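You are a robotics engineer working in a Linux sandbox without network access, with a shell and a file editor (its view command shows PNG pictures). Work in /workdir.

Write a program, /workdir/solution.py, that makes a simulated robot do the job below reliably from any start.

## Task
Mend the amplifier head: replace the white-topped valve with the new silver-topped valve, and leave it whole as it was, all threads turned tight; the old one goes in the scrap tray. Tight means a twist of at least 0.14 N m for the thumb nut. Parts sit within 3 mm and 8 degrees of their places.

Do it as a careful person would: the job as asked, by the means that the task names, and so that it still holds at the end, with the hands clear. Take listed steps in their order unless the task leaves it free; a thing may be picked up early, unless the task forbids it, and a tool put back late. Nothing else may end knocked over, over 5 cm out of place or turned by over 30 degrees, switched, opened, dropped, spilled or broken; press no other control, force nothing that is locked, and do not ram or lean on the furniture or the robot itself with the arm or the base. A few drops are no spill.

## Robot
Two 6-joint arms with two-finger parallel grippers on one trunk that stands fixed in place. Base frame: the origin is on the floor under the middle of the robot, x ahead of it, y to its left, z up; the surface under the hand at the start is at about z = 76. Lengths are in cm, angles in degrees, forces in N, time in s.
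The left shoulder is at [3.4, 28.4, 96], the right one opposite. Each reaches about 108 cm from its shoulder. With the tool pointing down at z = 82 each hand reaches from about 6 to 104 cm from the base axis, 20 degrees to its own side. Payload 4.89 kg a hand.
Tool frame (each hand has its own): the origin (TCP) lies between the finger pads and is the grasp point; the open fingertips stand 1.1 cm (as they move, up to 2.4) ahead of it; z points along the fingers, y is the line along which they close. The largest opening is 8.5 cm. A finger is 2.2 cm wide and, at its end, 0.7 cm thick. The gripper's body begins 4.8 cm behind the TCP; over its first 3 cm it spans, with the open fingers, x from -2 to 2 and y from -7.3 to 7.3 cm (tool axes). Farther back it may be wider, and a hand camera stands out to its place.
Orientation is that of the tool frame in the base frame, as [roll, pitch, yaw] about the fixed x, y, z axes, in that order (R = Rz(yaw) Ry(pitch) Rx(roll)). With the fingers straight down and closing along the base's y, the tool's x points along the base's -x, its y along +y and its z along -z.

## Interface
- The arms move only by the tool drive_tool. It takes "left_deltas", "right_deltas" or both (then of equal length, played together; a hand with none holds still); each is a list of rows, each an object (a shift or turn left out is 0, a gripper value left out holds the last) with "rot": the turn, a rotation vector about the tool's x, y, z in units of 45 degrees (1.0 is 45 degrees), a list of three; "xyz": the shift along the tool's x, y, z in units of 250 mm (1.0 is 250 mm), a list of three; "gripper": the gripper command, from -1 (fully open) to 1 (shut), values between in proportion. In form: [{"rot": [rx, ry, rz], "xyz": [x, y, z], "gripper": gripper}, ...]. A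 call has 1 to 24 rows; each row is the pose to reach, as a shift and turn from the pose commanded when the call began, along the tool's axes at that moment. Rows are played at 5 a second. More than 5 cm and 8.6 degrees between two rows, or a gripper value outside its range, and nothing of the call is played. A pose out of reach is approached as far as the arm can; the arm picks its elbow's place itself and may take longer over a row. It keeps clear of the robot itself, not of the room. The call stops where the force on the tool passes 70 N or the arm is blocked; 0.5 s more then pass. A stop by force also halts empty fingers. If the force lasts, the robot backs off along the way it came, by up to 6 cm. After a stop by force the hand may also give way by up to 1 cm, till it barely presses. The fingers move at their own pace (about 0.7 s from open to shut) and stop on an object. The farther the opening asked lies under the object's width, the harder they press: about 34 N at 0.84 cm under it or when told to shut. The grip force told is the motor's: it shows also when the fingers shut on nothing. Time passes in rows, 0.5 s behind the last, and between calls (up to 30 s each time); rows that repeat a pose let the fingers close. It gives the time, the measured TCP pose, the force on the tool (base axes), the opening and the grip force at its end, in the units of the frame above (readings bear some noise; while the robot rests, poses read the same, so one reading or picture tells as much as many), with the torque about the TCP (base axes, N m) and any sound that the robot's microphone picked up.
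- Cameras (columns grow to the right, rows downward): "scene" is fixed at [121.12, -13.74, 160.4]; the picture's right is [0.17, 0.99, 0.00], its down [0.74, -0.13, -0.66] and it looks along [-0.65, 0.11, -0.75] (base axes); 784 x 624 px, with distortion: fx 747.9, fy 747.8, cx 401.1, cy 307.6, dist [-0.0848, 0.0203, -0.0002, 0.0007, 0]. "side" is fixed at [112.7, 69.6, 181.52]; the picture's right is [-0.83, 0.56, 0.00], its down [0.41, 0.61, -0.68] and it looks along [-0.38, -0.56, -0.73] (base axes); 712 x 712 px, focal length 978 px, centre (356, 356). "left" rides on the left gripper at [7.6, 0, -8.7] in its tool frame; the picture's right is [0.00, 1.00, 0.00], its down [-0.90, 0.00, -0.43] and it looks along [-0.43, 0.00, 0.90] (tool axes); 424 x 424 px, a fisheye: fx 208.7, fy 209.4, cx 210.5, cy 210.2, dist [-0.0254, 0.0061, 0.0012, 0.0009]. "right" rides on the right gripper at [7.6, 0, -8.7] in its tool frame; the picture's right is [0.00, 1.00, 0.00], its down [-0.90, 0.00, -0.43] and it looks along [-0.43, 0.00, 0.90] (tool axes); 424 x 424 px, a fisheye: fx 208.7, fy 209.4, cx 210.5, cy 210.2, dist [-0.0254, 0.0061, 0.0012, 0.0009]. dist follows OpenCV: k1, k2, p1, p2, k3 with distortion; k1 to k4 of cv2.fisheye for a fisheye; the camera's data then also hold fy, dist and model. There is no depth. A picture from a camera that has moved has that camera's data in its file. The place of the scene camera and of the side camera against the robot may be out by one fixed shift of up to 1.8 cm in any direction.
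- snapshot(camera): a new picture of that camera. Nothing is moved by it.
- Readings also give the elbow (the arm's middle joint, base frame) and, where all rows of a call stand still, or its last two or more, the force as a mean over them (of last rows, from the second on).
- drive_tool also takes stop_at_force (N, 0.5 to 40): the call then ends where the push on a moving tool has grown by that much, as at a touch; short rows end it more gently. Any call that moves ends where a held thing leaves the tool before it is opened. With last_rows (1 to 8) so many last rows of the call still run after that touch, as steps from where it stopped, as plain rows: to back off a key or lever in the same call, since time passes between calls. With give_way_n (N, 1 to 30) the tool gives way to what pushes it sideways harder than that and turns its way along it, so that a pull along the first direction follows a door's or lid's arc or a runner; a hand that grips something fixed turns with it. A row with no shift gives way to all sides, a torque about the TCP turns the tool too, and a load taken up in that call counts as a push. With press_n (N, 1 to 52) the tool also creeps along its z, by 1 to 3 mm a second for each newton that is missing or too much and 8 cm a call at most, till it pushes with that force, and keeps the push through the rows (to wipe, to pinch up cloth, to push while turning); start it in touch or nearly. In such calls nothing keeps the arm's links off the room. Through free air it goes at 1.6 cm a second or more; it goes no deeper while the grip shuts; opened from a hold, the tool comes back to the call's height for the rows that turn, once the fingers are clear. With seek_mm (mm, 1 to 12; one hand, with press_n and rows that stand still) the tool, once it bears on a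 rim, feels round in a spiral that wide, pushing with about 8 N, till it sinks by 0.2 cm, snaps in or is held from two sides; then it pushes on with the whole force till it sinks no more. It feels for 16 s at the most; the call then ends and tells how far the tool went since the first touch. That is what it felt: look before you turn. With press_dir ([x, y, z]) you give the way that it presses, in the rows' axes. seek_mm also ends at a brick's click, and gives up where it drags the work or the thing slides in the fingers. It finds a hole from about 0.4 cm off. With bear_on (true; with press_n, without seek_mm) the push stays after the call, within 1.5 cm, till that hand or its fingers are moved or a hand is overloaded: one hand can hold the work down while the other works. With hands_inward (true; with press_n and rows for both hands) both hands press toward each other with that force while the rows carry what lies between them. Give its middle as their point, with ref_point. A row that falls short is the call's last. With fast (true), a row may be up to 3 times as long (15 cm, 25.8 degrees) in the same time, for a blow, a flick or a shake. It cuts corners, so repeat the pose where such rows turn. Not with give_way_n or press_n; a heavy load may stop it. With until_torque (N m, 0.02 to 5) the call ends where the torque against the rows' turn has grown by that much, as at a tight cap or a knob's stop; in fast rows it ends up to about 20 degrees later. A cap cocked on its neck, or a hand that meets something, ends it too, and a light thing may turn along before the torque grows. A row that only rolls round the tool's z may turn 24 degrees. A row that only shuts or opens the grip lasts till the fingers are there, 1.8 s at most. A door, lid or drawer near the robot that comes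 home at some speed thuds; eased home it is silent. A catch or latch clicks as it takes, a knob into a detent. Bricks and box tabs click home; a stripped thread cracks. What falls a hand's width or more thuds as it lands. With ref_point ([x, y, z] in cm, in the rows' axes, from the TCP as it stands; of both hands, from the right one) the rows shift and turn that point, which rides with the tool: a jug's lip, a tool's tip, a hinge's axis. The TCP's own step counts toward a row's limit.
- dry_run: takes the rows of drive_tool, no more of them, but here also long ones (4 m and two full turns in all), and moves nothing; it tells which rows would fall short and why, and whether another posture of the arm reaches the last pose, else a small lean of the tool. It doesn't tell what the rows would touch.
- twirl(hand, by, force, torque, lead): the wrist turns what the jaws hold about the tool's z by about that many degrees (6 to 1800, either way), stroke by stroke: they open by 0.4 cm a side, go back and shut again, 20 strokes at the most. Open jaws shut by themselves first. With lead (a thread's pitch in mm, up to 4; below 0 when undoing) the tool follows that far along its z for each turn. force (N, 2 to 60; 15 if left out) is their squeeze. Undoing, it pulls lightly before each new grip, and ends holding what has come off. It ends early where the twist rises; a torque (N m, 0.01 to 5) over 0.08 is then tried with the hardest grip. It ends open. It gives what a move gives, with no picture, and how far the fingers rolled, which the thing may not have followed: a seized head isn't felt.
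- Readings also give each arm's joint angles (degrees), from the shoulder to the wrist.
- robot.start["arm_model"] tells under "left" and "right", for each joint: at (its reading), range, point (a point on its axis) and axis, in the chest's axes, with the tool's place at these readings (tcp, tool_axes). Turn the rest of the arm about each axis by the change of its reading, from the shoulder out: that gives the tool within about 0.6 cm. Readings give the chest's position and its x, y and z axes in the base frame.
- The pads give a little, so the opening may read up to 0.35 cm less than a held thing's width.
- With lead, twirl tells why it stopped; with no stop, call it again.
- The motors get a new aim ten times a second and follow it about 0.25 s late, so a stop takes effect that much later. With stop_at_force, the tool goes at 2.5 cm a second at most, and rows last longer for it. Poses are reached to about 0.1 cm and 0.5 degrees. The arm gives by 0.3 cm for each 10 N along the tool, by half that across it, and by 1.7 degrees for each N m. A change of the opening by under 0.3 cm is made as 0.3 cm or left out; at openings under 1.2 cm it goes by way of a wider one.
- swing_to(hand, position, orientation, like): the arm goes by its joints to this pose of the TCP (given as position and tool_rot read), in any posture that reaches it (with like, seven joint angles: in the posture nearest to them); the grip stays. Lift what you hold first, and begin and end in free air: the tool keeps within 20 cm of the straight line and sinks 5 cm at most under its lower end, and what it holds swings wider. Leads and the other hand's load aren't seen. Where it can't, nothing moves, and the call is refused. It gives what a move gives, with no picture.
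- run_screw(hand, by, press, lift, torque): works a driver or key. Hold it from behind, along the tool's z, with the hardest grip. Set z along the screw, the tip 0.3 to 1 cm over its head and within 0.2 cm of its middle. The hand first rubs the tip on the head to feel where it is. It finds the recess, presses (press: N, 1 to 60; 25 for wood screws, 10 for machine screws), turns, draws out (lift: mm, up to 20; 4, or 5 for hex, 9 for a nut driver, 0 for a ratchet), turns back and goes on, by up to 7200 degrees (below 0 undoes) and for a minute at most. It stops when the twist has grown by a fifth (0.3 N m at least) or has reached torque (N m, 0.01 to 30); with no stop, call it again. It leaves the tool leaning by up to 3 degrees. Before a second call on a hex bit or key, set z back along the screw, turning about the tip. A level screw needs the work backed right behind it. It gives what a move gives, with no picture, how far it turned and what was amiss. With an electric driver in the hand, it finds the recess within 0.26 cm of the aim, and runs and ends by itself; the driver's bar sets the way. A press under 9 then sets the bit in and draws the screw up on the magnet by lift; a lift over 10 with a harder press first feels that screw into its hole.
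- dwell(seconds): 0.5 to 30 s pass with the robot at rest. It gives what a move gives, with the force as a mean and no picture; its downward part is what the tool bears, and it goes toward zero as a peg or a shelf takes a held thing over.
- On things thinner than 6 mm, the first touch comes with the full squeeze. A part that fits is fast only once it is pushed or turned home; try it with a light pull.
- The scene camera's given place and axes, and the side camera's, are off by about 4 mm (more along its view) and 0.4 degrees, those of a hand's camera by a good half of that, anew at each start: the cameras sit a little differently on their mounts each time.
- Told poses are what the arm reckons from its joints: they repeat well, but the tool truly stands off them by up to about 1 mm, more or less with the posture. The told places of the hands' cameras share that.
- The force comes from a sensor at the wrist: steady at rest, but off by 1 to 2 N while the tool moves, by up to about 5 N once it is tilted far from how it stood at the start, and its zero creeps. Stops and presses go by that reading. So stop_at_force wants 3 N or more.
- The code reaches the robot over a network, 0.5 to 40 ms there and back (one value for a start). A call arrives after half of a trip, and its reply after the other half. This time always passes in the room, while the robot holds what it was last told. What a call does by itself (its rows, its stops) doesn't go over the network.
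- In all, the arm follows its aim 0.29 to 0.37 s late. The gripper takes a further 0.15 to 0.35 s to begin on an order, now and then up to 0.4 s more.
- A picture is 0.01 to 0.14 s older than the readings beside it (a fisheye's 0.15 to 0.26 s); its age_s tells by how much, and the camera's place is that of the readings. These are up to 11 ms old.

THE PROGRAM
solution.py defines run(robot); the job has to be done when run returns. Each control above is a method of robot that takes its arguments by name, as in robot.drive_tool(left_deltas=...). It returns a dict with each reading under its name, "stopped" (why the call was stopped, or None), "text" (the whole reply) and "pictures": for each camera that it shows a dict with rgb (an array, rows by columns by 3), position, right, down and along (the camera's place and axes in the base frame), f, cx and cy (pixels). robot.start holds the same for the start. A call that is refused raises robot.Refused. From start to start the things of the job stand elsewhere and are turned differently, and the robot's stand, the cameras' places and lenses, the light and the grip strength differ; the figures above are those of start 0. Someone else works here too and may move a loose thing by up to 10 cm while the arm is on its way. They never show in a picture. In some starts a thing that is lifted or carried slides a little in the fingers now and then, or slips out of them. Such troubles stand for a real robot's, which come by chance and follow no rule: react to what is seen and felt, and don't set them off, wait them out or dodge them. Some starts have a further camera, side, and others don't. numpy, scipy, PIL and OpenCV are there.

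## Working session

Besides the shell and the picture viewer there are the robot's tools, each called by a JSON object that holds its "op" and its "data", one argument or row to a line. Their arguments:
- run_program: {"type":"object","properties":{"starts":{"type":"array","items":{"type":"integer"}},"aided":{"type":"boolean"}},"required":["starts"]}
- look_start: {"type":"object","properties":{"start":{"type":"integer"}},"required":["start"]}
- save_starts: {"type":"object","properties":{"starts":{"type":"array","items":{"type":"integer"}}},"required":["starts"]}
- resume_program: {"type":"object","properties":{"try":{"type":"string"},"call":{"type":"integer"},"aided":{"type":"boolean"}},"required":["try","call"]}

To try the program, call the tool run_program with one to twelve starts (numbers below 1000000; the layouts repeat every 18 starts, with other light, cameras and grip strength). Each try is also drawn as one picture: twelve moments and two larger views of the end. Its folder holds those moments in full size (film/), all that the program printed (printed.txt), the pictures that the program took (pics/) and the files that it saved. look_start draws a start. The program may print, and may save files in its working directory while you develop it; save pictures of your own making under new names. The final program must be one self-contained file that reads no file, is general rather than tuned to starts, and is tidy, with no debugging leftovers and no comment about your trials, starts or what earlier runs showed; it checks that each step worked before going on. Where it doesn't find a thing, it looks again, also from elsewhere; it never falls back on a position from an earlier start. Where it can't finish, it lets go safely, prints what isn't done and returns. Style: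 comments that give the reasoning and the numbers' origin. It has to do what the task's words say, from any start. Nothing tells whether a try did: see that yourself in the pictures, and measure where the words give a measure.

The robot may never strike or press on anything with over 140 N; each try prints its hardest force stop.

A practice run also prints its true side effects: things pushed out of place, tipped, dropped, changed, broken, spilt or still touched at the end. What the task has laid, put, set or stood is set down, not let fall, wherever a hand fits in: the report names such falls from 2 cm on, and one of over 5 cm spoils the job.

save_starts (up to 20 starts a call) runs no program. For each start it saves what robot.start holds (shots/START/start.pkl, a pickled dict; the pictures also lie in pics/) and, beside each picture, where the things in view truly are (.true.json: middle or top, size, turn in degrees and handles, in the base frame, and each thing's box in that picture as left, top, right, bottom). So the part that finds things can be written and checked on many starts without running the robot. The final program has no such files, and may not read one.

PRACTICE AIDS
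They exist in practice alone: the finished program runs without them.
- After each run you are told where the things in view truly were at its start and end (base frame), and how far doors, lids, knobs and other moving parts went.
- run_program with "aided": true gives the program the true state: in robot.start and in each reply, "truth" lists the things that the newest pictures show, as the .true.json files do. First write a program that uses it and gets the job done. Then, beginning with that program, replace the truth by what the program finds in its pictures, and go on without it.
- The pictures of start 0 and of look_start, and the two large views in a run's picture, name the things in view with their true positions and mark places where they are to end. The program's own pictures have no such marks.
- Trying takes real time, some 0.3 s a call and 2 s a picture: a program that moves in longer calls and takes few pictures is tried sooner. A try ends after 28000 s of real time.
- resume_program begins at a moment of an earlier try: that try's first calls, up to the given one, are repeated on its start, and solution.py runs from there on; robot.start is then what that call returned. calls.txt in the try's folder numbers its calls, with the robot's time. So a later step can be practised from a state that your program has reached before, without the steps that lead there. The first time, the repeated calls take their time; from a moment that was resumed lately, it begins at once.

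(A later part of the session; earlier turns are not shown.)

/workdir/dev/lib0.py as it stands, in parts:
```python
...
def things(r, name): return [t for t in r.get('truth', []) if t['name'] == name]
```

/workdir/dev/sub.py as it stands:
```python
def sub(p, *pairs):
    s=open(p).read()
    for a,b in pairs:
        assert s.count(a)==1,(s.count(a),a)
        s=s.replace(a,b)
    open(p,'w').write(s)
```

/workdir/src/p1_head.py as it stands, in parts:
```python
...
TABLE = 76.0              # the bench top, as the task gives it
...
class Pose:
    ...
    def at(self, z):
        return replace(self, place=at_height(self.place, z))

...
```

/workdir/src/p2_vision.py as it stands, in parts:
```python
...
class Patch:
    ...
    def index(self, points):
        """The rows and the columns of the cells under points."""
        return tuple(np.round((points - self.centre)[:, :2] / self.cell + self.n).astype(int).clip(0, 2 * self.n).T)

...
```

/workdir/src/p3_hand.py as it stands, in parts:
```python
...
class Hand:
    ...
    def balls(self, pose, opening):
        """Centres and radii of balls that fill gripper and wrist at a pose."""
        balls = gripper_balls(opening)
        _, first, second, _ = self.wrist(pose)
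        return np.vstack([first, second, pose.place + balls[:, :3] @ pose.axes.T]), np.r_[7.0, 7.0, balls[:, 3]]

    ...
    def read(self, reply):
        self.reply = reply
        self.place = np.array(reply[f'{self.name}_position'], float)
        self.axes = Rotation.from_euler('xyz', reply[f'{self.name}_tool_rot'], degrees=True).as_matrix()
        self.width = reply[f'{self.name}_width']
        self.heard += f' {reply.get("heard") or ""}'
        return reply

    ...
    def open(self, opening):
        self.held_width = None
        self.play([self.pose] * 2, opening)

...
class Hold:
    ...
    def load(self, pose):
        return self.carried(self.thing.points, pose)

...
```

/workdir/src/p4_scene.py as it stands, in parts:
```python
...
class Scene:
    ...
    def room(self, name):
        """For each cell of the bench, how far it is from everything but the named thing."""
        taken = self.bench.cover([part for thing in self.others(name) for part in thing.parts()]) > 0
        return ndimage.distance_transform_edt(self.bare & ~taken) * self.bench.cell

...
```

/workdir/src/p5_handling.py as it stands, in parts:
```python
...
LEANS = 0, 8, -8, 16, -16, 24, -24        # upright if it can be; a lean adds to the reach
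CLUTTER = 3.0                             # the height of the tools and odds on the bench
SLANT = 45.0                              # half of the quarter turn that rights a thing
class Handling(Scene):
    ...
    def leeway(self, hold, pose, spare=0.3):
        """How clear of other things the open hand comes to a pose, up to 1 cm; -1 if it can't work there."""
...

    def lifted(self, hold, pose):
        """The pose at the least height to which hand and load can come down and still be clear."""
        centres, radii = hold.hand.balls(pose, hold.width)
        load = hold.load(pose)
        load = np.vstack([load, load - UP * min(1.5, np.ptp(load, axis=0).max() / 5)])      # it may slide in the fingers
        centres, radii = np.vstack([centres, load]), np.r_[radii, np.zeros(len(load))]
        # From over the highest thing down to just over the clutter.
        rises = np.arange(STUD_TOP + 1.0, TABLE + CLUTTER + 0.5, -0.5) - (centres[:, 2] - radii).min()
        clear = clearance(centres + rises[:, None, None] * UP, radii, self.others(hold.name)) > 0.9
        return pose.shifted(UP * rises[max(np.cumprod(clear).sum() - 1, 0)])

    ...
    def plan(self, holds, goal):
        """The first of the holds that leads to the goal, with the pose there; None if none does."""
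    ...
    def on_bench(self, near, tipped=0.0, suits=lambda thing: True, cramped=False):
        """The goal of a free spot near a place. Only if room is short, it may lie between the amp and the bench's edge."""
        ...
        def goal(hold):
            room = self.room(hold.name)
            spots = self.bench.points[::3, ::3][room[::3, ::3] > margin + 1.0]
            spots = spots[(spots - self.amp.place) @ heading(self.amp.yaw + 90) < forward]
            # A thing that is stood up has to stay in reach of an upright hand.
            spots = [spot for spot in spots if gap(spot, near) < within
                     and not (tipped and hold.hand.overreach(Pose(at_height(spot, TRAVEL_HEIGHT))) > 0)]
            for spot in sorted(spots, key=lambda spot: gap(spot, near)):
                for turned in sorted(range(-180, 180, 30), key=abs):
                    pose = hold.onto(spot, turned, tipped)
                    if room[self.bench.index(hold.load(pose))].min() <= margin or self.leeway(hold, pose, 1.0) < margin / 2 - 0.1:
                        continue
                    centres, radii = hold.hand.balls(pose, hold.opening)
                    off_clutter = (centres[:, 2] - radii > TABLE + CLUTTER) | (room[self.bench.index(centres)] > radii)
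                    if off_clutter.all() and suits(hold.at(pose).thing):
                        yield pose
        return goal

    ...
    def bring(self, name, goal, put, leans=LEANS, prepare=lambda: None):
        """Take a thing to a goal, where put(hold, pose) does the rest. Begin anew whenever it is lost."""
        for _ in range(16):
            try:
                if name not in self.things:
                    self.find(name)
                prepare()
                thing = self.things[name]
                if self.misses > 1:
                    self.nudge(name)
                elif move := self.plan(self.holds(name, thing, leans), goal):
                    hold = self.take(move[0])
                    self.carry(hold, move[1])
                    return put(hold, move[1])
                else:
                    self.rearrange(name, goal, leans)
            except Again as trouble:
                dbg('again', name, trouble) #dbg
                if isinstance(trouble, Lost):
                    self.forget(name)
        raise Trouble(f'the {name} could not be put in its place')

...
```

```bash
cd /workdir; dev/lg 034_start36 200 | grep -v "^!.*{'by'\|held\|truth" | sed -n '1,200p' | cut -c1-190; for s in 38 39 42 43 44 46 48 49 52 53 55; do echo == $s; grep -h "again\|LOST\|nudge\|dry run says" runs/034_start$s/log.txt | cut -c1-160; done
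```

```text
*0 [0] STEP find the amplifier
*22 [31] mount right [-0.06  0.08 -0.01 -0.06  0.13 -0.17] [[73.38 -5.46 90.1 ]
*39 [63] mount left [ 0.18 -0.03  0.21 -0.06 -0.15  0.  ] [[73.58 -5.37 90.11]
*54 [97] edge 19.70
*54 [97] STEP find the new valve
*58 [105] find new valve ((LYING_VALVE [74.73  5.81 89.  ] 278.14 0.48) (LYING_VALVE [75.7  28.07 76.  ] 11.86 0.72) (STANDING_VALVE [73.83 28.39 76.  ] 0.00 0.71))
*64 [116] confirm ((LYING_VALVE [75.68 27.98 76.  ] 12.06 0.72) (STANDING_VALVE [75.21 28.48 76.  ] 0.00 0.51))
*64 [116] STEP undo the left nut
*68 [125] nut felt 92.50
!73 [142] l [73.43  5.55 91.55] o=None w=3.28 gf=0.1 f=[0.0, -0.1, 0.2] m=0.02 by=-120 fingers rolled=-120.00 strokes=2 
*106 [234] carry left nut left [73.48  5.37 92.62] -> [74.79 10.13 88.7 ] 89.96 0.00 lowest max 91.64 7
*112 [243] set down [-0.02 -0.01  0.01]
*115 [248] STEP undo the right nut
*121 [263] nut felt 92.52
!126 [279] r [73.54 -5.53 91.63] o=None w=3.28 gf=0.0 f=[0.2, -0.3, -0.6] m=0.01 by=-120 fingers rolled=-120.00 strokes=2 
*159 [368] carry right nut right [73.46 -5.41 92.72] -> [ 74.78 -10.17  87.7 ] 89.96 0.00 lowest max 91.64 13
*165 [377] set down [0.   0.05 0.14]
*168 [381] STEP take the cage off
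*179 [405] cage felt (91.33 91.33)
*189 [423] carry cage right [73.48 -0.02 88.5 ] -> [ 84.5 -13.5  83.5] 59.96 0.00 lowest max 92.70 14
*195 [434] set down [0.04 0.03 1.37]
*198 [439] STEP put the old valve in the scrap tray
*202 [444] white -1=163.87 1=13.32
*205 [449] find tray ((TRAY [ 73.5  -27.17  76.  ] 82.57 0.92))
*211 [458] confirm ((TRAY [ 73.49 -27.13  76.  ] 82.54 0.94))
!217 [470] r 2x [73.37 -2.92 87.27] 90 -24 err [0.05 0.06 0.02] o=0.0 w=2.84 gf=39.8 f=[1.7, -0.1, 0.4] m=0.01  heard=pop 
*218 [470] carry old valve right [73.37 -2.92 87.27] -> [ 73.51 -30.14  79.28] -89.81 60.00 lowest max 83.70 42
*225 [484] tray from the hand [ 73.49 -27.13  76.  ] [ 73.49 -27.14  76.  ] 82.87 0.44
*227 [490] set down [ 0.04  0.04 -0.07]
*234 [501] STEP push the new valve home
*238 [510] take holder [74.84 22.51 76.  ] 9.86 -> [74.8  22.53 76.  ] 10.20 0.82 left -80.14 0
*251 [529] find new valve ((LYING_VALVE [73.92 12.1  86.15] 273.60 0.49) (LYING_VALVE [75.71 28.05 76.  ] 13.28 0.69) (STANDING_VALVE [74.37 28.65 76.  ] 0.00 0.71) (STANDING_VALVE [77.77 29
*257 [540] confirm ((LYING_VALVE [75.69 27.97 76.  ] 12.87 0.71) (STANDING_VALVE [75.24 28.41 76.  ] 0.00 0.49))
*261 [546] take new valve [75.69 27.97 76.  ] 12.87 -> [75.75 27.88 76.  ] 13.07 0.69 left 12.87 45.00
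*266 [554] carry new valve left [74.99 27.7  78.67] -> [82.27 26.29 79.22] -47.13 -45.00 lowest max 81.41 17
*272 [566] set down [0.03 0.08 0.13]
*279 [576] find new valve ((STANDING_VALVE [83.21 25.86 76.  ] 0.00 0.78))
*285 [587] confirm ((LYING_VALVE [83.88 26.   76.  ] 204.39 0.29) (STANDING_VALVE [83.17 25.82 76.  ] 0.00 0.84))
*289 [592] take new valve [83.17 25.82 76.  ] 0.00 -> [83.2  25.78 76.  ] 0.00 0.85 left 0.00 0
*294 [600] carry new valve left [83.2  25.78 83.21] -> [73.6  -2.17 87.41] 89.72 0.00 lowest max 83.70 27
*301 [615] valve touch [ 0.01 -0.04  1.01]
!302 [621] l 4x [73.61 -2.21 88.42] 90 0 err [-0.1   0.22 -0.88] o=None w=2.84 gf=39.8 f=[-1.0, 0.6, 1.4] m=0.0 press_n=10 seek_mm=5 the left tool went since the first touch=(-0.09 0.24 -0.8
*302 [621] valve seek [-0.09  0.18  0.13]
!303 [624] l 10x [73.51 -1.99 87.54] 90 -0 err [-0.01  0.05 -0.12] o=None w=2.84 gf=39.8 f=[-5.7, 3.6, 29.0] m=-0.01 press_n=29.00 heard=snap 
*303 [624] valve pushed [-0.1   0.23  0.01] snap
*308 [629] STEP put the cage on
*314 [640] take cage [ 84.5 -13.5  76. ] 59.96 -> [ 84.45 -13.55  76.  ] 59.70 0.84 right 59.96 0
*319 [648] carry cage right [ 84.45 -13.55  83.5 ] -> [73.36 -0.07 88.5 ] 90.19 0.00 lowest max 92.70 14
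*325 [662] cage touch [-0.05 -0.    1.68]
!326 [674] r 4x [73.31 -0.07 90.18] 90 -1 err [-0.16 -0.06 -0.54] o=None w=5.55 gf=39.5 f=[0.9, -0.1, 0.0] m=0.0 press_n=10 seek_mm=5 the right tool went since the first touch=(-0.18 -0.08 -
*326 [674] cage seek [-0.21 -0.06  1.14]
*326 [674] carry cage right [73.15 -0.13 89.64] -> [ 84.5 -13.5  83.5] 59.70 0.00 lowest max 92.72 14
*332 [686] set down [0.01 0.03 1.09]
*335 [690] again cage the cage does not go down over the valves and the studs
*340 [694] take cage [ 84.5 -13.5  76. ] 59.70 -> [ 84.31 -13.69  76.  ] 59.50 0.84 right 59.70 0
*345 [702] carry cage right [ 84.31 -13.69  83.5 ] -> [73.36 -0.07 88.5 ] 90.19 0.00 lowest max 92.70 14
*351 [717] cage touch [ 0.08 -0.06  0.8 ]
!352 [727] r 4x [73.44 -0.13 89.3 ] 90 -0 err [ 0.07  0.07 -0.89] o=None w=5.55 gf=39.4 f=[-0.1, -0.3, -1.2] m=0.02 press_n=10 seek_mm=5 the right tool went since the first touch=(0.09 0.06 
*352 [727] cage seek [ 0.15  0.01 -0.09]
*361 [740] cage end right 0.03
*367 [756] cage end left 0.00
*367 [756] STEP tighten the left nut
*373 [765] take left nut [74.79 10.13 86.15] 273.16 -> [74.89 10.19 86.15] 273.16 0.86 left -86.84 0
*378 [773] carry left nut left [74.89 10.19 88.7 ] -> [73.63  5.43 92.75] -90.00 0.00 lowest max 91.64 6
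*383 [780] nut touch [-0.    0.05 -0.07]
!384 [784] l 4x [73.63  5.48 92.68] -90 0 err [-0.14 -0.05 -0.6 ] o=None w=2.04 gf=39.5 f=[-0.6, 0.2, 1.3] m=-0.02 press_n=6 seek_mm=4 the left tool went since the first touch=(-0.15 -0.05 -
*384 [784] nut seek [-0.14 -0.   -0.67]
!388 [816] l [73.59  5.39 92.12] o=None w=3.16 gf=0.1 f=[-0.5, 0.0, -0.1] m=-0.01 torque=0.22 by=280 fingers rolled=280.00 strokes=3 
!414 [920] l [73.48  5.43 91.57] o=None w=3.16 gf=0.0 f=[-1.2, 0.6, -0.3] m=-0.04 torque=0.22 by=900 fingers rolled=442.00 strokes=5 the twist at the wrist rose to the torque asked for
!415 [933] l [73.48  5.43 91.57] o=None w=3.16 gf=0.1 f=[-0.9, 0.7, -0.4] m=0.0 torque=0.22 by=900 fingers rolled=0.00 strokes=2 the twist at the wrist rose to the torque asked for
*422 [945] nut done True 0.00
*423 [946] STEP tighten the right nut
*429 [956] take right nut [ 74.78 -10.17  85.15] 101.85 -> [ 74.71 -10.18  85.15] 101.85 0.94 right 101.85 0
*434 [963] carry right nut right [ 74.71 -10.18  87.7 ] -> [73.38 -5.46 92.75] 90.00 0.00 lowest max 91.64 6
*436 [966] LOST right [ 74.73 -10.14  91.71] 0.00
*438 [969]   all ((valve ca [73.5  0.  85. ] -91.00 0) (silver-t [73.5  2.2 84.2] -90.00 0) (silver-t [73.5 -2.2 84.2] -125.00 0) (thumb nu [73.5  5.4 89.5] -141.00 0) (thumb nu [ 72.5 -11.1
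*438 [969] again right nut it has slipped out of the fingers
*445 [979] find right nut ((NUT [ 72.45 -11.51  85.15] 0.00 0.68) (NUT_ON_RIM [ 72.69 -11.09  85.15] 70.66 0.86) (NUT [104.03  -6.81  76.  ] 0.00 0.69) (NUT_ON_RIM [103.85  -6.82  76.  ] 124
*452 [994] confirm ((NUT [ 72.45 -10.84  85.15] 0.00 0.70) (NUT_ON_RIM [ 72.23 -11.08  85.15] 78.51 0.85))
*456 [998] take right nut [ 72.23 -11.08  85.15] 78.51 -> [ 72.36 -11.3   85.15] 243.34 0.62 right 78.51 0
*456 [998] again right nut the right nut is not where it was
*460 [1004] find right nut ((NUT [ 72.59 -10.68  85.15] 0.00 0.78) (NUT_ON_RIM [ 72.15 -11.21  85.15] 68.78 0.96))
*466 [1013] confirm ((NUT [ 72.37 -10.78  85.15] 0.00 0.72) (NUT_ON_RIM [ 72.2  -11.07  85.15] 76.55 0.86))
*470 [1018] take right nut [ 72.2  -11.07  85.15] 76.55 -> [ 72.34 -11.2   85.15] 75.77 0.64 right 76.55 0
*475 [1025] carry right nut right [ 72.34 -11.2   88.2 ] -> [ 80.   -16.5   79.05] -103.45 0.00 lowest max 86.69 27
*482 [1040] set down [0.1  0.07 0.47]
*490 [1050] take right nut [ 80.  -16.5  76. ] -103.45 -> [ 80.1  -16.52  76.  ] -99.85 0.76 right -103.45 45.00
*495 [1058] carry right nut right [ 79.78 -18.36  78.57] -> [ 83.42 -14.91  78.42] 106.55 -45.00 lowest max 80.27 34
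*502 [1074] set down [ 0.   -0.03  0.11]
*509 [1084] find right nut ((NUT [ 83.   -13.56  76.  ] 0.00 0.96) (NUT_ON_RIM [ 82.7  -13.52  76.  ] 0.46 0.84) (NUT_ON_RIM [ 96.19 -16.22  76.  ] 22.65 0.62) (NUT_ON_RIM [104.09  -6.79  76
*516 [1099] confirm ((NUT [ 82.94 -13.61  76.  ] 0.00 0.96) (NUT_ON_RIM [ 82.95 -13.34  76.  ] 90.80 0.85))
*521 [1111] take right nut [ 82.94 -13.61  76.  ] 135.00 -> [ 82.91 -13.55  76.  ] 135.00 0.96 right 135.00 0
*526 [1119] carry right nut right [ 82.91 -13.55  78.55] -> [73.38 -5.46 92.75] 135.00 0.00 lowest max 91.64 14
*527 [1120] LOST right [ 82.91 -13.55  80.05] 0.00
*529 [1123]   all ((valve ca [73.5  0.  85. ] -91.00 0) (silver-t [73.5  2.2 84.2] -90.00 0) (silver-t [73.5 -2.2 84.2] -125.00 0) (thumb nu [73.5  5.4 89.5] -141.00 0) (thumb nu [ 83.1 -13.
*529 [1123] again right nut it has slipped out of the fingers
*537 [1133] find right nut ((NUT [ 83.01 -13.48  76.  ] 0.00 0.95) (NUT [ 95.51 -16.69  76.  ] 0.00 0.63) (NUT_ON_RIM [ 83.37 -13.59  76.  ] -8.00 0.84) (NUT_ON_RIM [ 96.21 -16.19  76.  ] 4.
*544 [1148] confirm ((NUT [ 83.02 -13.55  76.  ] 0.00 0.96) (NUT_ON_RIM [ 83.04 -13.31  76.  ] 80.52 0.85))
*549 [1160] take right nut [ 83.02 -13.55  76.  ] 135.00 -> [ 82.95 -13.48  76.  ] 135.00 0.95 right 135.00 0
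*554 [1168] carry right nut right [ 82.95 -13.48  78.55] -> [73.38 -5.46 92.75] 135.00 0.00 lowest max 91.64 14
*559 [1177] nut touch [ 0.02  0.03 -0.08]
*560 [1196] nut seek [ 0.21  0.05 -1.24]
*560 [1196] carry right nut right [73.59 -5.41 91.51] -> [ 83.   -13.5   78.55] 135.00 0.00 lowest max 91.64 13
*566 [1208] set down [-0.05  0.08  0.02]
*569 [1212] again right nut the nut is upside down, and the thread does not take it
*575 [1224] take right nut [ 83.  -13.5  76. ] 270.00 -> [ 82.8  -13.48  76.  ] 270.00 0.97 right -90.00 45.00
*580 [1232] carry right nut right [ 82.8  -14.8   78.57] -> [ 83.   -15.52  78.42] 90.00 -45.00 lowest max 80.31 30
*587 [1248] set down [-0.04  0.06  0.09]
*594 [1258] find right nut ((NUT [ 82.91 -13.77  76.  ] 0.00 0.80) (NUT_ON_RIM [ 83.01 -13.42  76.  ] 92.60 0.93) (NUT_ON_RIM [ 96.14 -16.18  76.  ] 39.21 0.63))
*601 [1273] confirm ((NUT [ 82.96 -13.7   76.  ] 0.00 0.77) (NUT_ON_RIM [ 82.94 -13.44  76.  ] 89.47 0.93))
*605 [1279] take right nut [ 82.94 -13.44  76.  ] 449.47 -> [ 82.85 -13.53  76.  ] 449.49 0.89 right -90.53 16
*610 [1286] carry right nut right [ 82.85 -13.98  78.99] -> [ 84.28 -14.6   78.99] 119.47 16.00 lowest max 80.19 31
*617 [1302] set down [ 0.02  0.   -0.01]
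*626 [1318] take right nut [ 84.5 -15.   76. ] 659.47 -> [ 84.47 -15.03  76.  ] 653.23 0.80 right -60.53 45.00
*632 [1327] again right nut the fingers met something on their way down
*637 [1338] find right nut ((NUT [ 84.7  -15.49  76.  ] 0.00 0.87) (NUT [ 95.43 -16.58  76.  ] 0.00 0.66) (NUT_ON_RIM [ 84.61 -15.01  76.  ] 124.99 0.96) (NUT_ON_RIM [ 96.13 -16.1   76.  ] 4
*644 [1353] confirm ((NUT [ 84.72 -15.22  76.  ] 0.00 0.80) (NUT_ON_RIM [ 84.52 -14.99  76.  ] 118.69 0.94))
*648 [1360] take right nut [ 84.52 -14.99  76.  ] 658.69 -> [ 84.51 -15.01  76.  ] 839.19 0.79 right -61.31 45.00
*654 [1369] again right nut the fingers met something on their way down
*659 [1379] find right nut ((NUT [ 84.69 -15.29  76.  ] 0.00 0.84) (NUT [ 95.42 -16.63  76.  ] 0.00 0.65) (NUT_ON_RIM [ 84.6  -14.95  76.  ] 124.73 0.94) (NUT_ON_RIM [ 96.12 -16.11  76.  ] 3
*666 [1394] confirm ((NUT [ 84.74 -15.2   76.  ] 0.00 0.79) (NUT_ON_RIM [ 84.52 -15.01  76.  ] 116.52 0.93))
*666 [1394] nudge right nut [ 83.2  -18.96  79.34] [ 84.94 -13.76  79.34]
*676 [1420] find right nut ((NUT [ 86.02 -12.27  76.  ] 0.00 0.80) (NUT [ 95.44 -16.57  76.  ] 0.00 0.62) (NUT_ON_RIM [ 86.12 -11.98  76.  ] 93.62 0.91) (NUT_ON_RIM [ 96.14 -16.09  76.  ] 37
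*683 [1435] confirm ((NUT [ 86.   -12.34  76.  ] 0.00 0.77) (NUT_ON_RIM [ 86.05 -12.07  76.  ] 91.13 0.90))
*687 [1442] take right nut [ 86.05 -12.07  76.  ] 631.13 -> [ 86.05 -12.08  76.  ] 809.85 0.77 right -88.87 45.00
*692 [1449] carry right nut right [ 86.04 -13.94  78.57] -> [ 84.53 -11.97  78.42] 91.13 -45.00 lowest max 80.30 30
*699 [1465] set down [ 0.02 -0.04  0.08]
*706 [1475] find right nut ((NUT [84.47 -9.7  76.  ] 0.00 0.95) (NUT_ON_RIM [84.79 -9.74 76.  ] -8.00 0.85))
*713 [1490] confirm ((NUT [84.5  -9.74 76.  ] 0.00 0.95) (NUT_ON_RIM [84.45 -9.47 76.  ] 100.68 0.84))
*718 [1500] take right nut [84.5  -9.74 76.  ] 765.00 -> [84.42 -9.76 76.  ] 765.00 0.92 right 45.00 0
*723 [1507] carry right nut right [84.42 -9.76 78.55] -> [73.38 -5.46 92.75] 45.00 0.00 lowest max 91.64 14
*728 [1517] nut touch [ 0.05  0.   -0.57]
!732 [1540] r [73.48 -5.45 92.12] o=None w=3.16 gf=0.1 f=[0.3, 0.2, 0.5] m=-0.01 torque=0.22 by=280 fingers rolled=280.00 strokes=3 
!758 [1636] r [73.48 -5.47 91.65] o=None w=3.16 gf=0.0 f=[-0.1, 0.2, 0.5] m=-0.01 torque=0.22 by=900 fingers rolled=313.00 strokes=4 the twist at the wrist rose to the torque asked for
!759 [1649] r [73.47 -5.46 91.64] o=None w=3.16 gf=0.0 f=[-0.2, -0.2, 0.7] m=-0.01 torque=0.22 by=900 fingers rolled=0.00 strokes=2 the twist at the wrist rose to the torque asked for
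*766 [1662] nut done True 0.01
*770 [1669] END real 1581.33
== 38
== 39
== 42
== 43
!387 [855] r 4x [63.45 -5.44 92.55] 90 -0 err [ 0.03  0.   -0.49] o=None w=2.03 gf=43.3 f=[1.2, -0.4, 1.4] m=0.02 press_n=6 seek_mm=4 the right tool went since 
== 44
!281 [586] l 4x [78.57 -7.17 88.36] 90 -0 err [-0.13  0.16 -0.83] o=None w=2.84 gf=40.7 f=[0.0, -0.4, -0.1] m=-0.01 press_n=10 seek_mm=5 the left tool went sinc
== 46
*365 [752] LOST left [79.74 15.02 90.23] 0.00
*367 [755] again left nut it has slipped out of the fingers
== 48
*214 [467] dry run says no old valve right [68.53  7.25 87.27] 90.14 -24 [ 61.23 -15.09  79.28] 120.14 60.00 right hand would fall short: row 20 (row 20: the ar
!307 [634] l 4x [68.26 10.01 89.96] -90 0 err [ 0.21  0.05 -1.46] o=None w=5.58 gf=43.3 f=[0.1, 1.2, 0.8] m=-0.01 press_n=10 seek_mm=5 the left tool went since 
!340 [696] l 4x [68.31 15.43 92.73] -90 0 err [ 0.14 -0.1  -0.58] o=None w=2.04 gf=44.3 f=[1.7, 0.7, 0.5] m=0.02 press_n=6 seek_mm=4 the left tool went since th
!395 [882] r 4x [68.49  4.75 92.57] 90 0 err [-0.06  0.   -0.48] o=None w=2.04 gf=43.0 f=[1.5, 1.3, 0.5] m=-0.03 press_n=6 seek_mm=4 the right tool went since t
== 49
!281 [572] l 4x [68.41  2.71 88.41] 90 0 err [ 0.07  0.15 -0.86] o=None w=2.81 gf=38.0 f=[-0.6, 0.3, 1.4] m=0.02 press_n=10 seek_mm=5 the left tool went since t
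!304 [611] l 4x [68.38  4.98 89.89] 90 -0 err [ 0.12 -0.03 -1.41] o=None w=5.55 gf=37.3 f=[-0.1, 0.0, 0.1] m=0.02 press_n=10 seek_mm=5 the left tool went since 
!337 [672] l 4x [68.4  10.3  92.66] -90 -0 err [ 0.11 -0.05 -0.57] o=None w=2.05 gf=38.1 f=[0.0, -0.2, 1.0] m=0.01 press_n=6 seek_mm=4 the left tool went since 
!393 [866] r 4x [68.55 -0.33 92.61] 90 -0 err [-0.03 -0.02 -0.49] o=None w=2.05 gf=38.1 f=[0.2, 2.2, -0.1] m=-0.02 press_n=6 seek_mm=4 the right tool went since
== 52
!422 [905] r 4x [ 73.7  -10.38  92.67] -90 -0 err [-0.23 -0.12 -0.57] o=None w=2.16 gf=36.6 f=[-0.6, -0.5, 1.1] m=0.02 press_n=6 seek_mm=4 the right tool went s
== 53
!280 [564] l 4x [63.63 -7.25 88.85] -90 -0 err [-0.09 -0.2  -0.89] o=None w=2.72 gf=40.0 f=[-0.4, 0.1, 0.9] m=0.0 press_n=10 seek_mm=5 the left tool went since 
!303 [610] l 4x [63.64 -5.02 89.95] -90 0 err [-0.15  0.14 -1.43] o=None w=5.57 gf=40.1 f=[0.5, -0.2, -1.8] m=0.01 press_n=10 seek_mm=5 the left tool went since
!336 [671] l 4x [63.71  0.34 92.7 ] -90 -0 err [-0.2  -0.03 -0.59] o=None w=2.03 gf=40.3 f=[-0.2, -0.3, 0.8] m=0.02 press_n=6 seek_mm=4 the left tool went since
== 55
```

```bash
cd /workdir; awk '/^.62[0-9] /,/^.633 /' runs/034_start36/log.txt | cut -c1-260; grep -n "LOST\|again\|held" runs/034_start46/log.txt | cut -c1-250 | tail -12; ls runs/034_start36/pics | tail -50 | head -30
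```

```text
 620 [1307] r 2x [ 83.62 -13.4   83.79] 120 16 err [ 0.04  0.03 -0.01] o=None w=3.84 gf=0.1 f=[0.5, 0.1, 0.3] m=-0.05   
 622 [1309] r 3x [ 83.62 -13.4   95.2 ] 120 16 err [0.1  0.05 0.02] o=None w=3.84 gf=0.1 f=[0.7, -0.1, 0.5] m=-0.05   
 623 [1315] r 24x [ 79.68 -21.57  95.2 ] -41 42 err [0.06 0.05 0.05] o=8.5 w=8.48 gf=0.0 f=[-0.3, -0.2, -0.7] m=-0.02   
 624 [1317] r 8x [ 87.02 -20.45  82.81] -61 45 err [0.03 0.06 0.05] o=8.5 w=8.48 gf=0.1 f=[-0.1, -0.1, -0.7] m=-0.01   
 625 [1318] r 2x [ 87.02 -20.45  82.81] -61 45 err [0.02 0.06 0.01] o=None w=8.48 gf=0.1 f=[-0.3, 0.0, -0.3] m=-0.01   
 626 [1318] snap right
*626 [1318] take right nut [ 84.5 -15.   76. ] 659.47 -> [ 84.47 -15.03  76.  ] 653.23 0.80 right -60.53 45.00
*626 [1318]   truth right nut [ 84.47 -15.03  76.  ] 653.23 (([ 84.5 -15.   77. ] 29.00 90))
 627 [1320] r 1x [ 86.6  -19.99  82.1 ] -67 45 err [0.01 0.05 0.03] o=3.8000000000000003 w=3.76 gf=0.0 f=[-0.2, -0.4, -0.4] m=-0.02   
 628 [1321] r 2x [ 86.6  -19.99  82.1 ] -67 45 err [0.01 0.05 0.03] o=3.8000000000000003 w=3.76 gf=0.1 f=[-0.2, -0.2, -0.1] m=-0.02   
 629 [1323] r 13x [ 85.21 -16.74  78.57] -67 45 err [ 0.72 -1.67  2.03] o=None w=3.76 gf=0.0 f=[-1.6, -0.1, 2.5] m=-0.02 stop_at_force=6.00 stopped in row 9 (right hand)=the force on the tool changed by as much as was asked; the commanded pose now lies on the 
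 630 [1324] r 2x [ 85.93 -18.41  80.6 ] -67 45 err [-0.01 -0.1  -0.01] o=3.8000000000000003 w=3.76 gf=0.0 f=[-0.6, -0.2, 2.7] m=0.02   
 631 [1326] r 5x [ 86.48 -19.71  82.02] -67 45 err [ 0.04 -0.13 -0.14] o=None w=3.76 gf=0.1 f=[-0.3, 0.4, -0.3] m=-0.01   
 632 [1327] r 2x [ 87.32 -21.66  84.14] -67 45 err [ 0.05 -0.11 -0.13] o=None w=3.76 gf=0.1 f=[-0.2, 0.4, -0.2] m=-0.01   
*632 [1327] again right nut the fingers met something on their way down
 633 [1328] r 3x [ 86.83 -21.78  95.2 ] -67 45 err [ 0.02 -0.16 -0.13] o=None w=3.76 gf=0.1 f=[-0.9, -0.1, -0.4] m=-0.08   
345:+293 [592]    held grasp silver-t [-0.07  0.01  0.  ] w=2.79 yaw -141 tilt 0 hand -0 0
352:+298 [604]    held carried silver-t [ 0.07 -0.11  0.1 ] w=2.79 yaw -49 tilt 0 hand 90 0
379:+318 [652]    held grasp valve ca [0.04 0.03 0.  ] w=5.57 yaw -90 tilt 0 hand -90 0
385:+322 [658]    held carried valve ca [-0.03  0.19  0.  ] w=5.57 yaw -90 tilt 0 hand -90 0
437:+364 [751]    held grasp thumb nu [-0.03  0.17  0.1 ] w=2.03 yaw -23 tilt 0 hand -91 0
439:!365 [752] l 4x [79.73 15.03 90.2 ] -91 0 err [ 0.01 -0.01  0.03] o=None w=0.0 gf=28.7 f=[0.1, 0.6, 0.8] m=-0.01  stopped in row 4 (left hand)=the held thing left the tool; the commanded pose is now the measured one stopped in row 4 (left hand): 
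440:*365 [752] LOST left [79.74 15.02 90.23] 0.00
443:*367 [755] again left nut it has slipped out of the fingers
472:+391 [798]    held grasp thumb nu [-0.07  0.12  0.1 ] w=2.03 yaw -22 tilt 0 hand -90 0
478:+395 [802]    held carried thumb nu [-0.04  0.2   0.01] w=2.03 yaw -22 tilt 0 hand -90 0
533:+445 [980]    held grasp thumb nu [ 0.11 -0.21  0.1 ] w=2.13 yaw -156 tilt 0 hand 100 0
539:+449 [984]    held carried thumb nu [ 0.04 -0.17  0.01] w=2.13 yaw -165 tilt 0 hand 90 0
651_right.json
651_right.png
655_right.json
655_right.png
659_right.json
659_right.png
664_right.json
664_right.png
669_right.json
669_right.png
680_right.json
680_right.png
692_right.json
692_right.png
695_right.json
695_right.png
699_right.json
699_right.png
703_right.json
703_right.png
714_right.json
714_right.png
717_right.json
717_right.png
721_right.json
721_right.png
732_right.json
732_right.png
735_right.json
735_right.png
```

View /workdir/runs/034_start36/film.png

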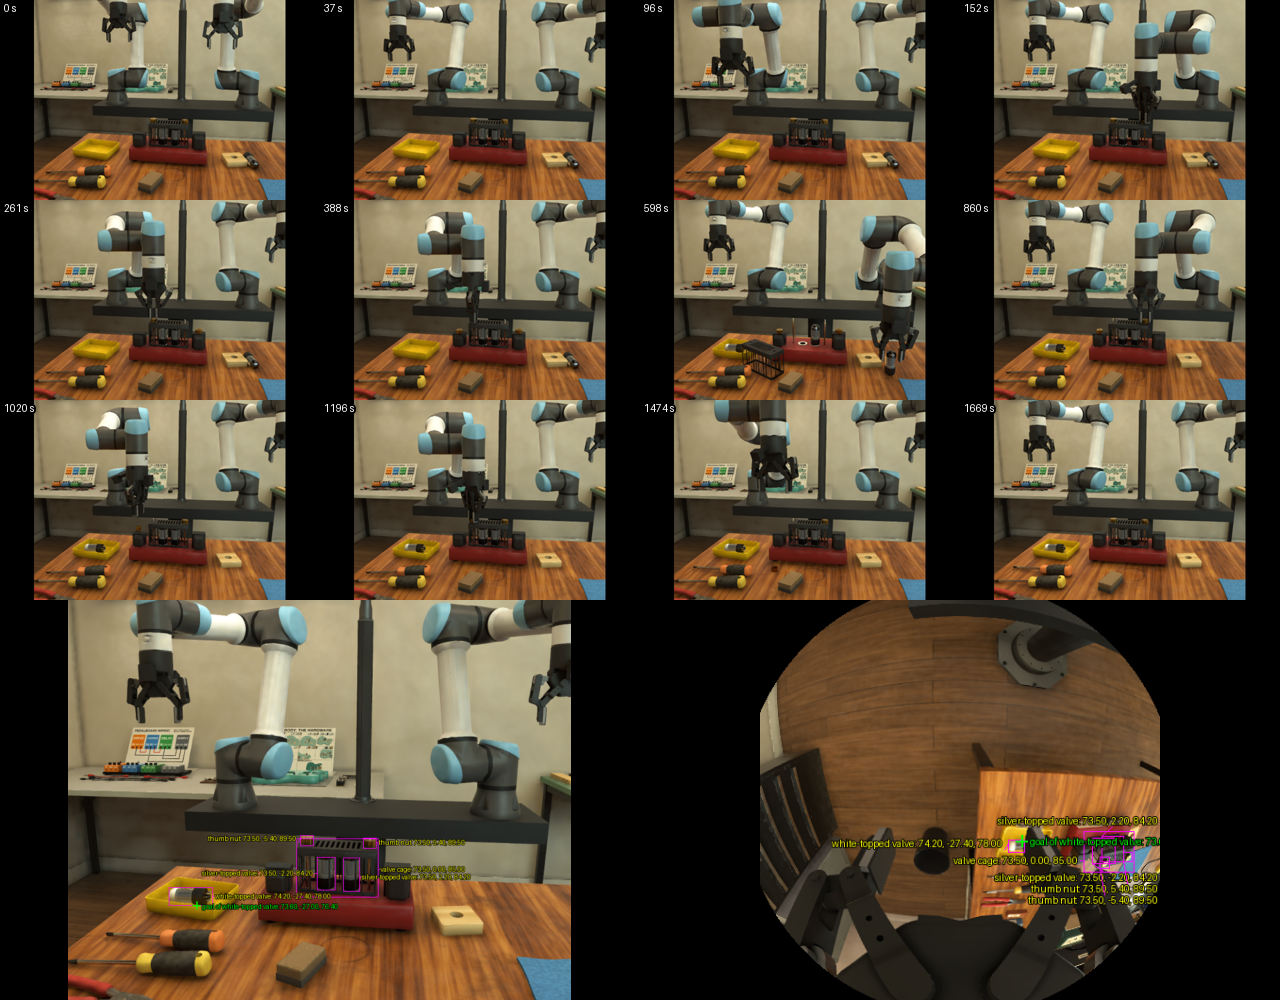

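```bash
cd /workdir; cat dev/sub.py; python3 - <<'E'
exec(open('dev/sub.py').read())
sub('src/p5_handling.py',
("""    def lifted(self, hold, pose):
""", """    def off_clutter(self, hold, pose, room):
        \"\"\"Whether the open hand at a pose keeps over, or clear of, all that the map of the bench shows.\"\"\"
        centres, radii = hold.hand.balls(pose, hold.opening)
        return ((centres[:, 2] - radii > TABLE + CLUTTER) | (room[self.bench.index(centres)] > radii)).all()

    def lifted(self, hold, pose):
"""),
("""                    if room[self.bench.index(hold.load(pose))].min() <= margin or self.leeway(hold, pose, 1.0) < margin / 2 - 0.1:
                        continue
                    centres, radii = hold.hand.balls(pose, hold.opening)
                    off_clutter = (centres[:, 2] - radii > TABLE + CLUTTER) | (room[self.bench.index(centres)] > radii)
                    if off_clutter.all() and suits(hold.at(pose).thing):
                        yield pose
""", """                    if (room[self.bench.index(hold.load(pose))].min() > margin
                            and self.leeway(hold, pose, 1.0) >= margin / 2 - 0.1
                            and self.off_clutter(hold, pose, room) and suits(hold.at(pose).thing)):
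                        yield pose
"""),
("""        thing = self.things[name]
        heads = thing.shape.heads

        def handy(laid):
            if heads:
                return any(self.holds(name, laid, [SLANT], heads, 1.5))
            return any(goal(hold) for hold in self.holds(name, laid, leans, spare=1.5))

        for cramped in (False, True):
            move = heads and self.plan(self.holds(name, thing, [SLANT], heads), self.on_bench(thing.place, -2 * SLANT, cramped=cramped))
            move = move or self.plan(self.holds(name, thing, (*LEANS, SLANT)), self.on_bench(thing.place, suits=handy, cramped=cramped))
            if move:
""", """        thing, room = self.things[name], self.room(name)
        heads = thing.shape.heads

        def handy(laid):
            holds = self.holds(name, laid, [SLANT] if heads else leans, heads, spare=1.5)
            return any(self.off_clutter(hold, hold.pose, room) and (heads or goal(hold)) for hold in holds)

        for cramped in (False, True):
            righted = self.on_bench(thing.place, tipped=-2 * SLANT, cramped=cramped)
            handier = self.on_bench(thing.place, suits=handy, cramped=cramped)
            move = (heads and self.plan(self.holds(name, thing, [SLANT], heads), righted)
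                    or self.plan(self.holds(name, thing, (*LEANS, SLANT)), handier))
            if move:
"""),
("for _ in range(16):", "for _ in range(24):"),
)
E
cat src/p[1-6]*.py | grep -v '#dbg' | awk 'length>120 {print length": "$0}'
```

```text
def sub(p, *pairs):
    s=open(p).read()
    for a,b in pairs:
        assert s.count(a)==1,(s.count(a),a)
        s=s.replace(a,b)
    open(p,'w').write(s)
129:     (x, 1.55, 2 * radius) for x, radius in ((1.2, GLASS_RADIUS), (0.3, GLASS_RADIUS), (2.2, GLASS_RADIUS), (-1.9, BASE_RADIUS))])
128:               *(block(0.1, 0.1, 0.0, CAGE_HEIGHT, x, y) for x in (-4.3, -3.25, -1.1, 0, 1.1, 3.25, 4.3) for y in (-2.65, 2.65))]
123:     return np.minimum.reduce([ramp(hue - 18 - value / 17, 2, 6), ramp(hue, 73, 65), ramp(chroma / (value + 15), 0.3, 0.5)])
128:     fits = [fit([view], Thing(shape, at_height(patch.point(*peak), around[2])), colour, hidden, length / 2.5) for peak in peaks]
121:         return np.array([(np.array(view.mounted(x[:6]).angles(tops[i])) - seen) * np.linalg.norm(tops[i] - view.position)
127:     step, yaw = max((lightness(yaw, 0.0, 1.9) / (lightness(yaw, -2.1, -1.4) + 1), yaw) for yaw in (valve.yaw, valve.yaw + 180))
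123:             return 'fall short' not in self.robot.dry_run(**self.rows(some(self.way_to(start), 9) + some(way, 15)))['text']
124:         across = [self.drawn_in(pose) for pose in self.line(self.raised(self.pose, height), self.raised(goal, height), 3.5)]
122:         return [thing for thing in self.others(name, floor + 0.5) if thing.shape not in (TRAY, HOLDER)] + self.beyond_edge
132:                 if view.sees(box.points).all() and (not known or box.score > known.score - 0.05 or gap(box.place, known.place) > 2):
123:             (self.bench.points - view.position)[..., :2], axis=-1) / (view.position[2] - TABLE)).clip(0) for view in views)
125:         return Thing(CAGE, at_height(hand.studs.mean(axis=0), DECK_TOP), bearing(hand.studs[1] - hand.studs[0]), seated=True)
129:                        if abs(self.floor_under(guess.place) - floor) < 0.1 and (strictness == 1 or gap(guess.place, place) < 10)]
124:                     self.things[name] = replace(thing, yaw=last.yaw + wrap(thing.yaw - last.yaw, thing.shape.period or 360))
121:         load = np.vstack([load, load - UP * min(1.5, np.ptp(load, axis=0).max() / 5)])      # it may slide in the fingers
128:                 pose.shifted(across * (aside - (foot_of(hold.load(pose)) - self.amp.place) @ across)) for pose in (start, goal)]
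121:                 pose = hand.unwound(Pose(facing.point([x, 0, z]), thing.yaw + turned, lean).back(fingertip(width) - PAD))
124:         turns = [target.yaw - hold.thing.yaw] if target.shape.period else target.yaw - hold.pose.yaw + np.arange(0, 360, 45)
123:         """The goal of a free spot near a place. Only if room is short, it may lie between the amp and the bench's edge."""
152:             if seen.score < 0.85 * KINDS[name].least[LOOKS_LIKE.get(thing.shape, thing.shape)] or gap(seen.place, thing.place) > 1.2 or abs(twist) > 15:
122:             hand.move(hand.pose.toward(way[0], min(1.0, 1.5 / max(way[0].place[2] - hand.pose.place[2], 1e-3))), step=0.4)
122:         holds = [hold for hold in self.holds('holder', holder, [0]) if self.leeway(hold, hold.pose.shifted(shift)) > 0.15]
123:             behind = thing.place + way * ((thing.points - thing.place) @ way).min() + UP * (share * size[2] + fingertip(0))
130:             if all(hand.reaches(pose) and clearance(*hand.balls(pose, 0.0), others) > 0.3 for pose in hand.line(start, end, 1.0)):
121:         tight = any('torque' in why and rolled < 30 for why, rolled in (hand.twirl(900, torque=TIGHT) for _ in range(6)))
131:         return replace(seat, shape=STANDING_VALVE, place=seat.point([end * SOCKET_OFFSET, 0, VALVE_TOP - VALVE_LENGTH - DECK_TOP]))
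123:         self.things['old valve'], self.things['kept valve'] = (self.socket(hand, end * self.socket_end) for end in (1, -1))
```

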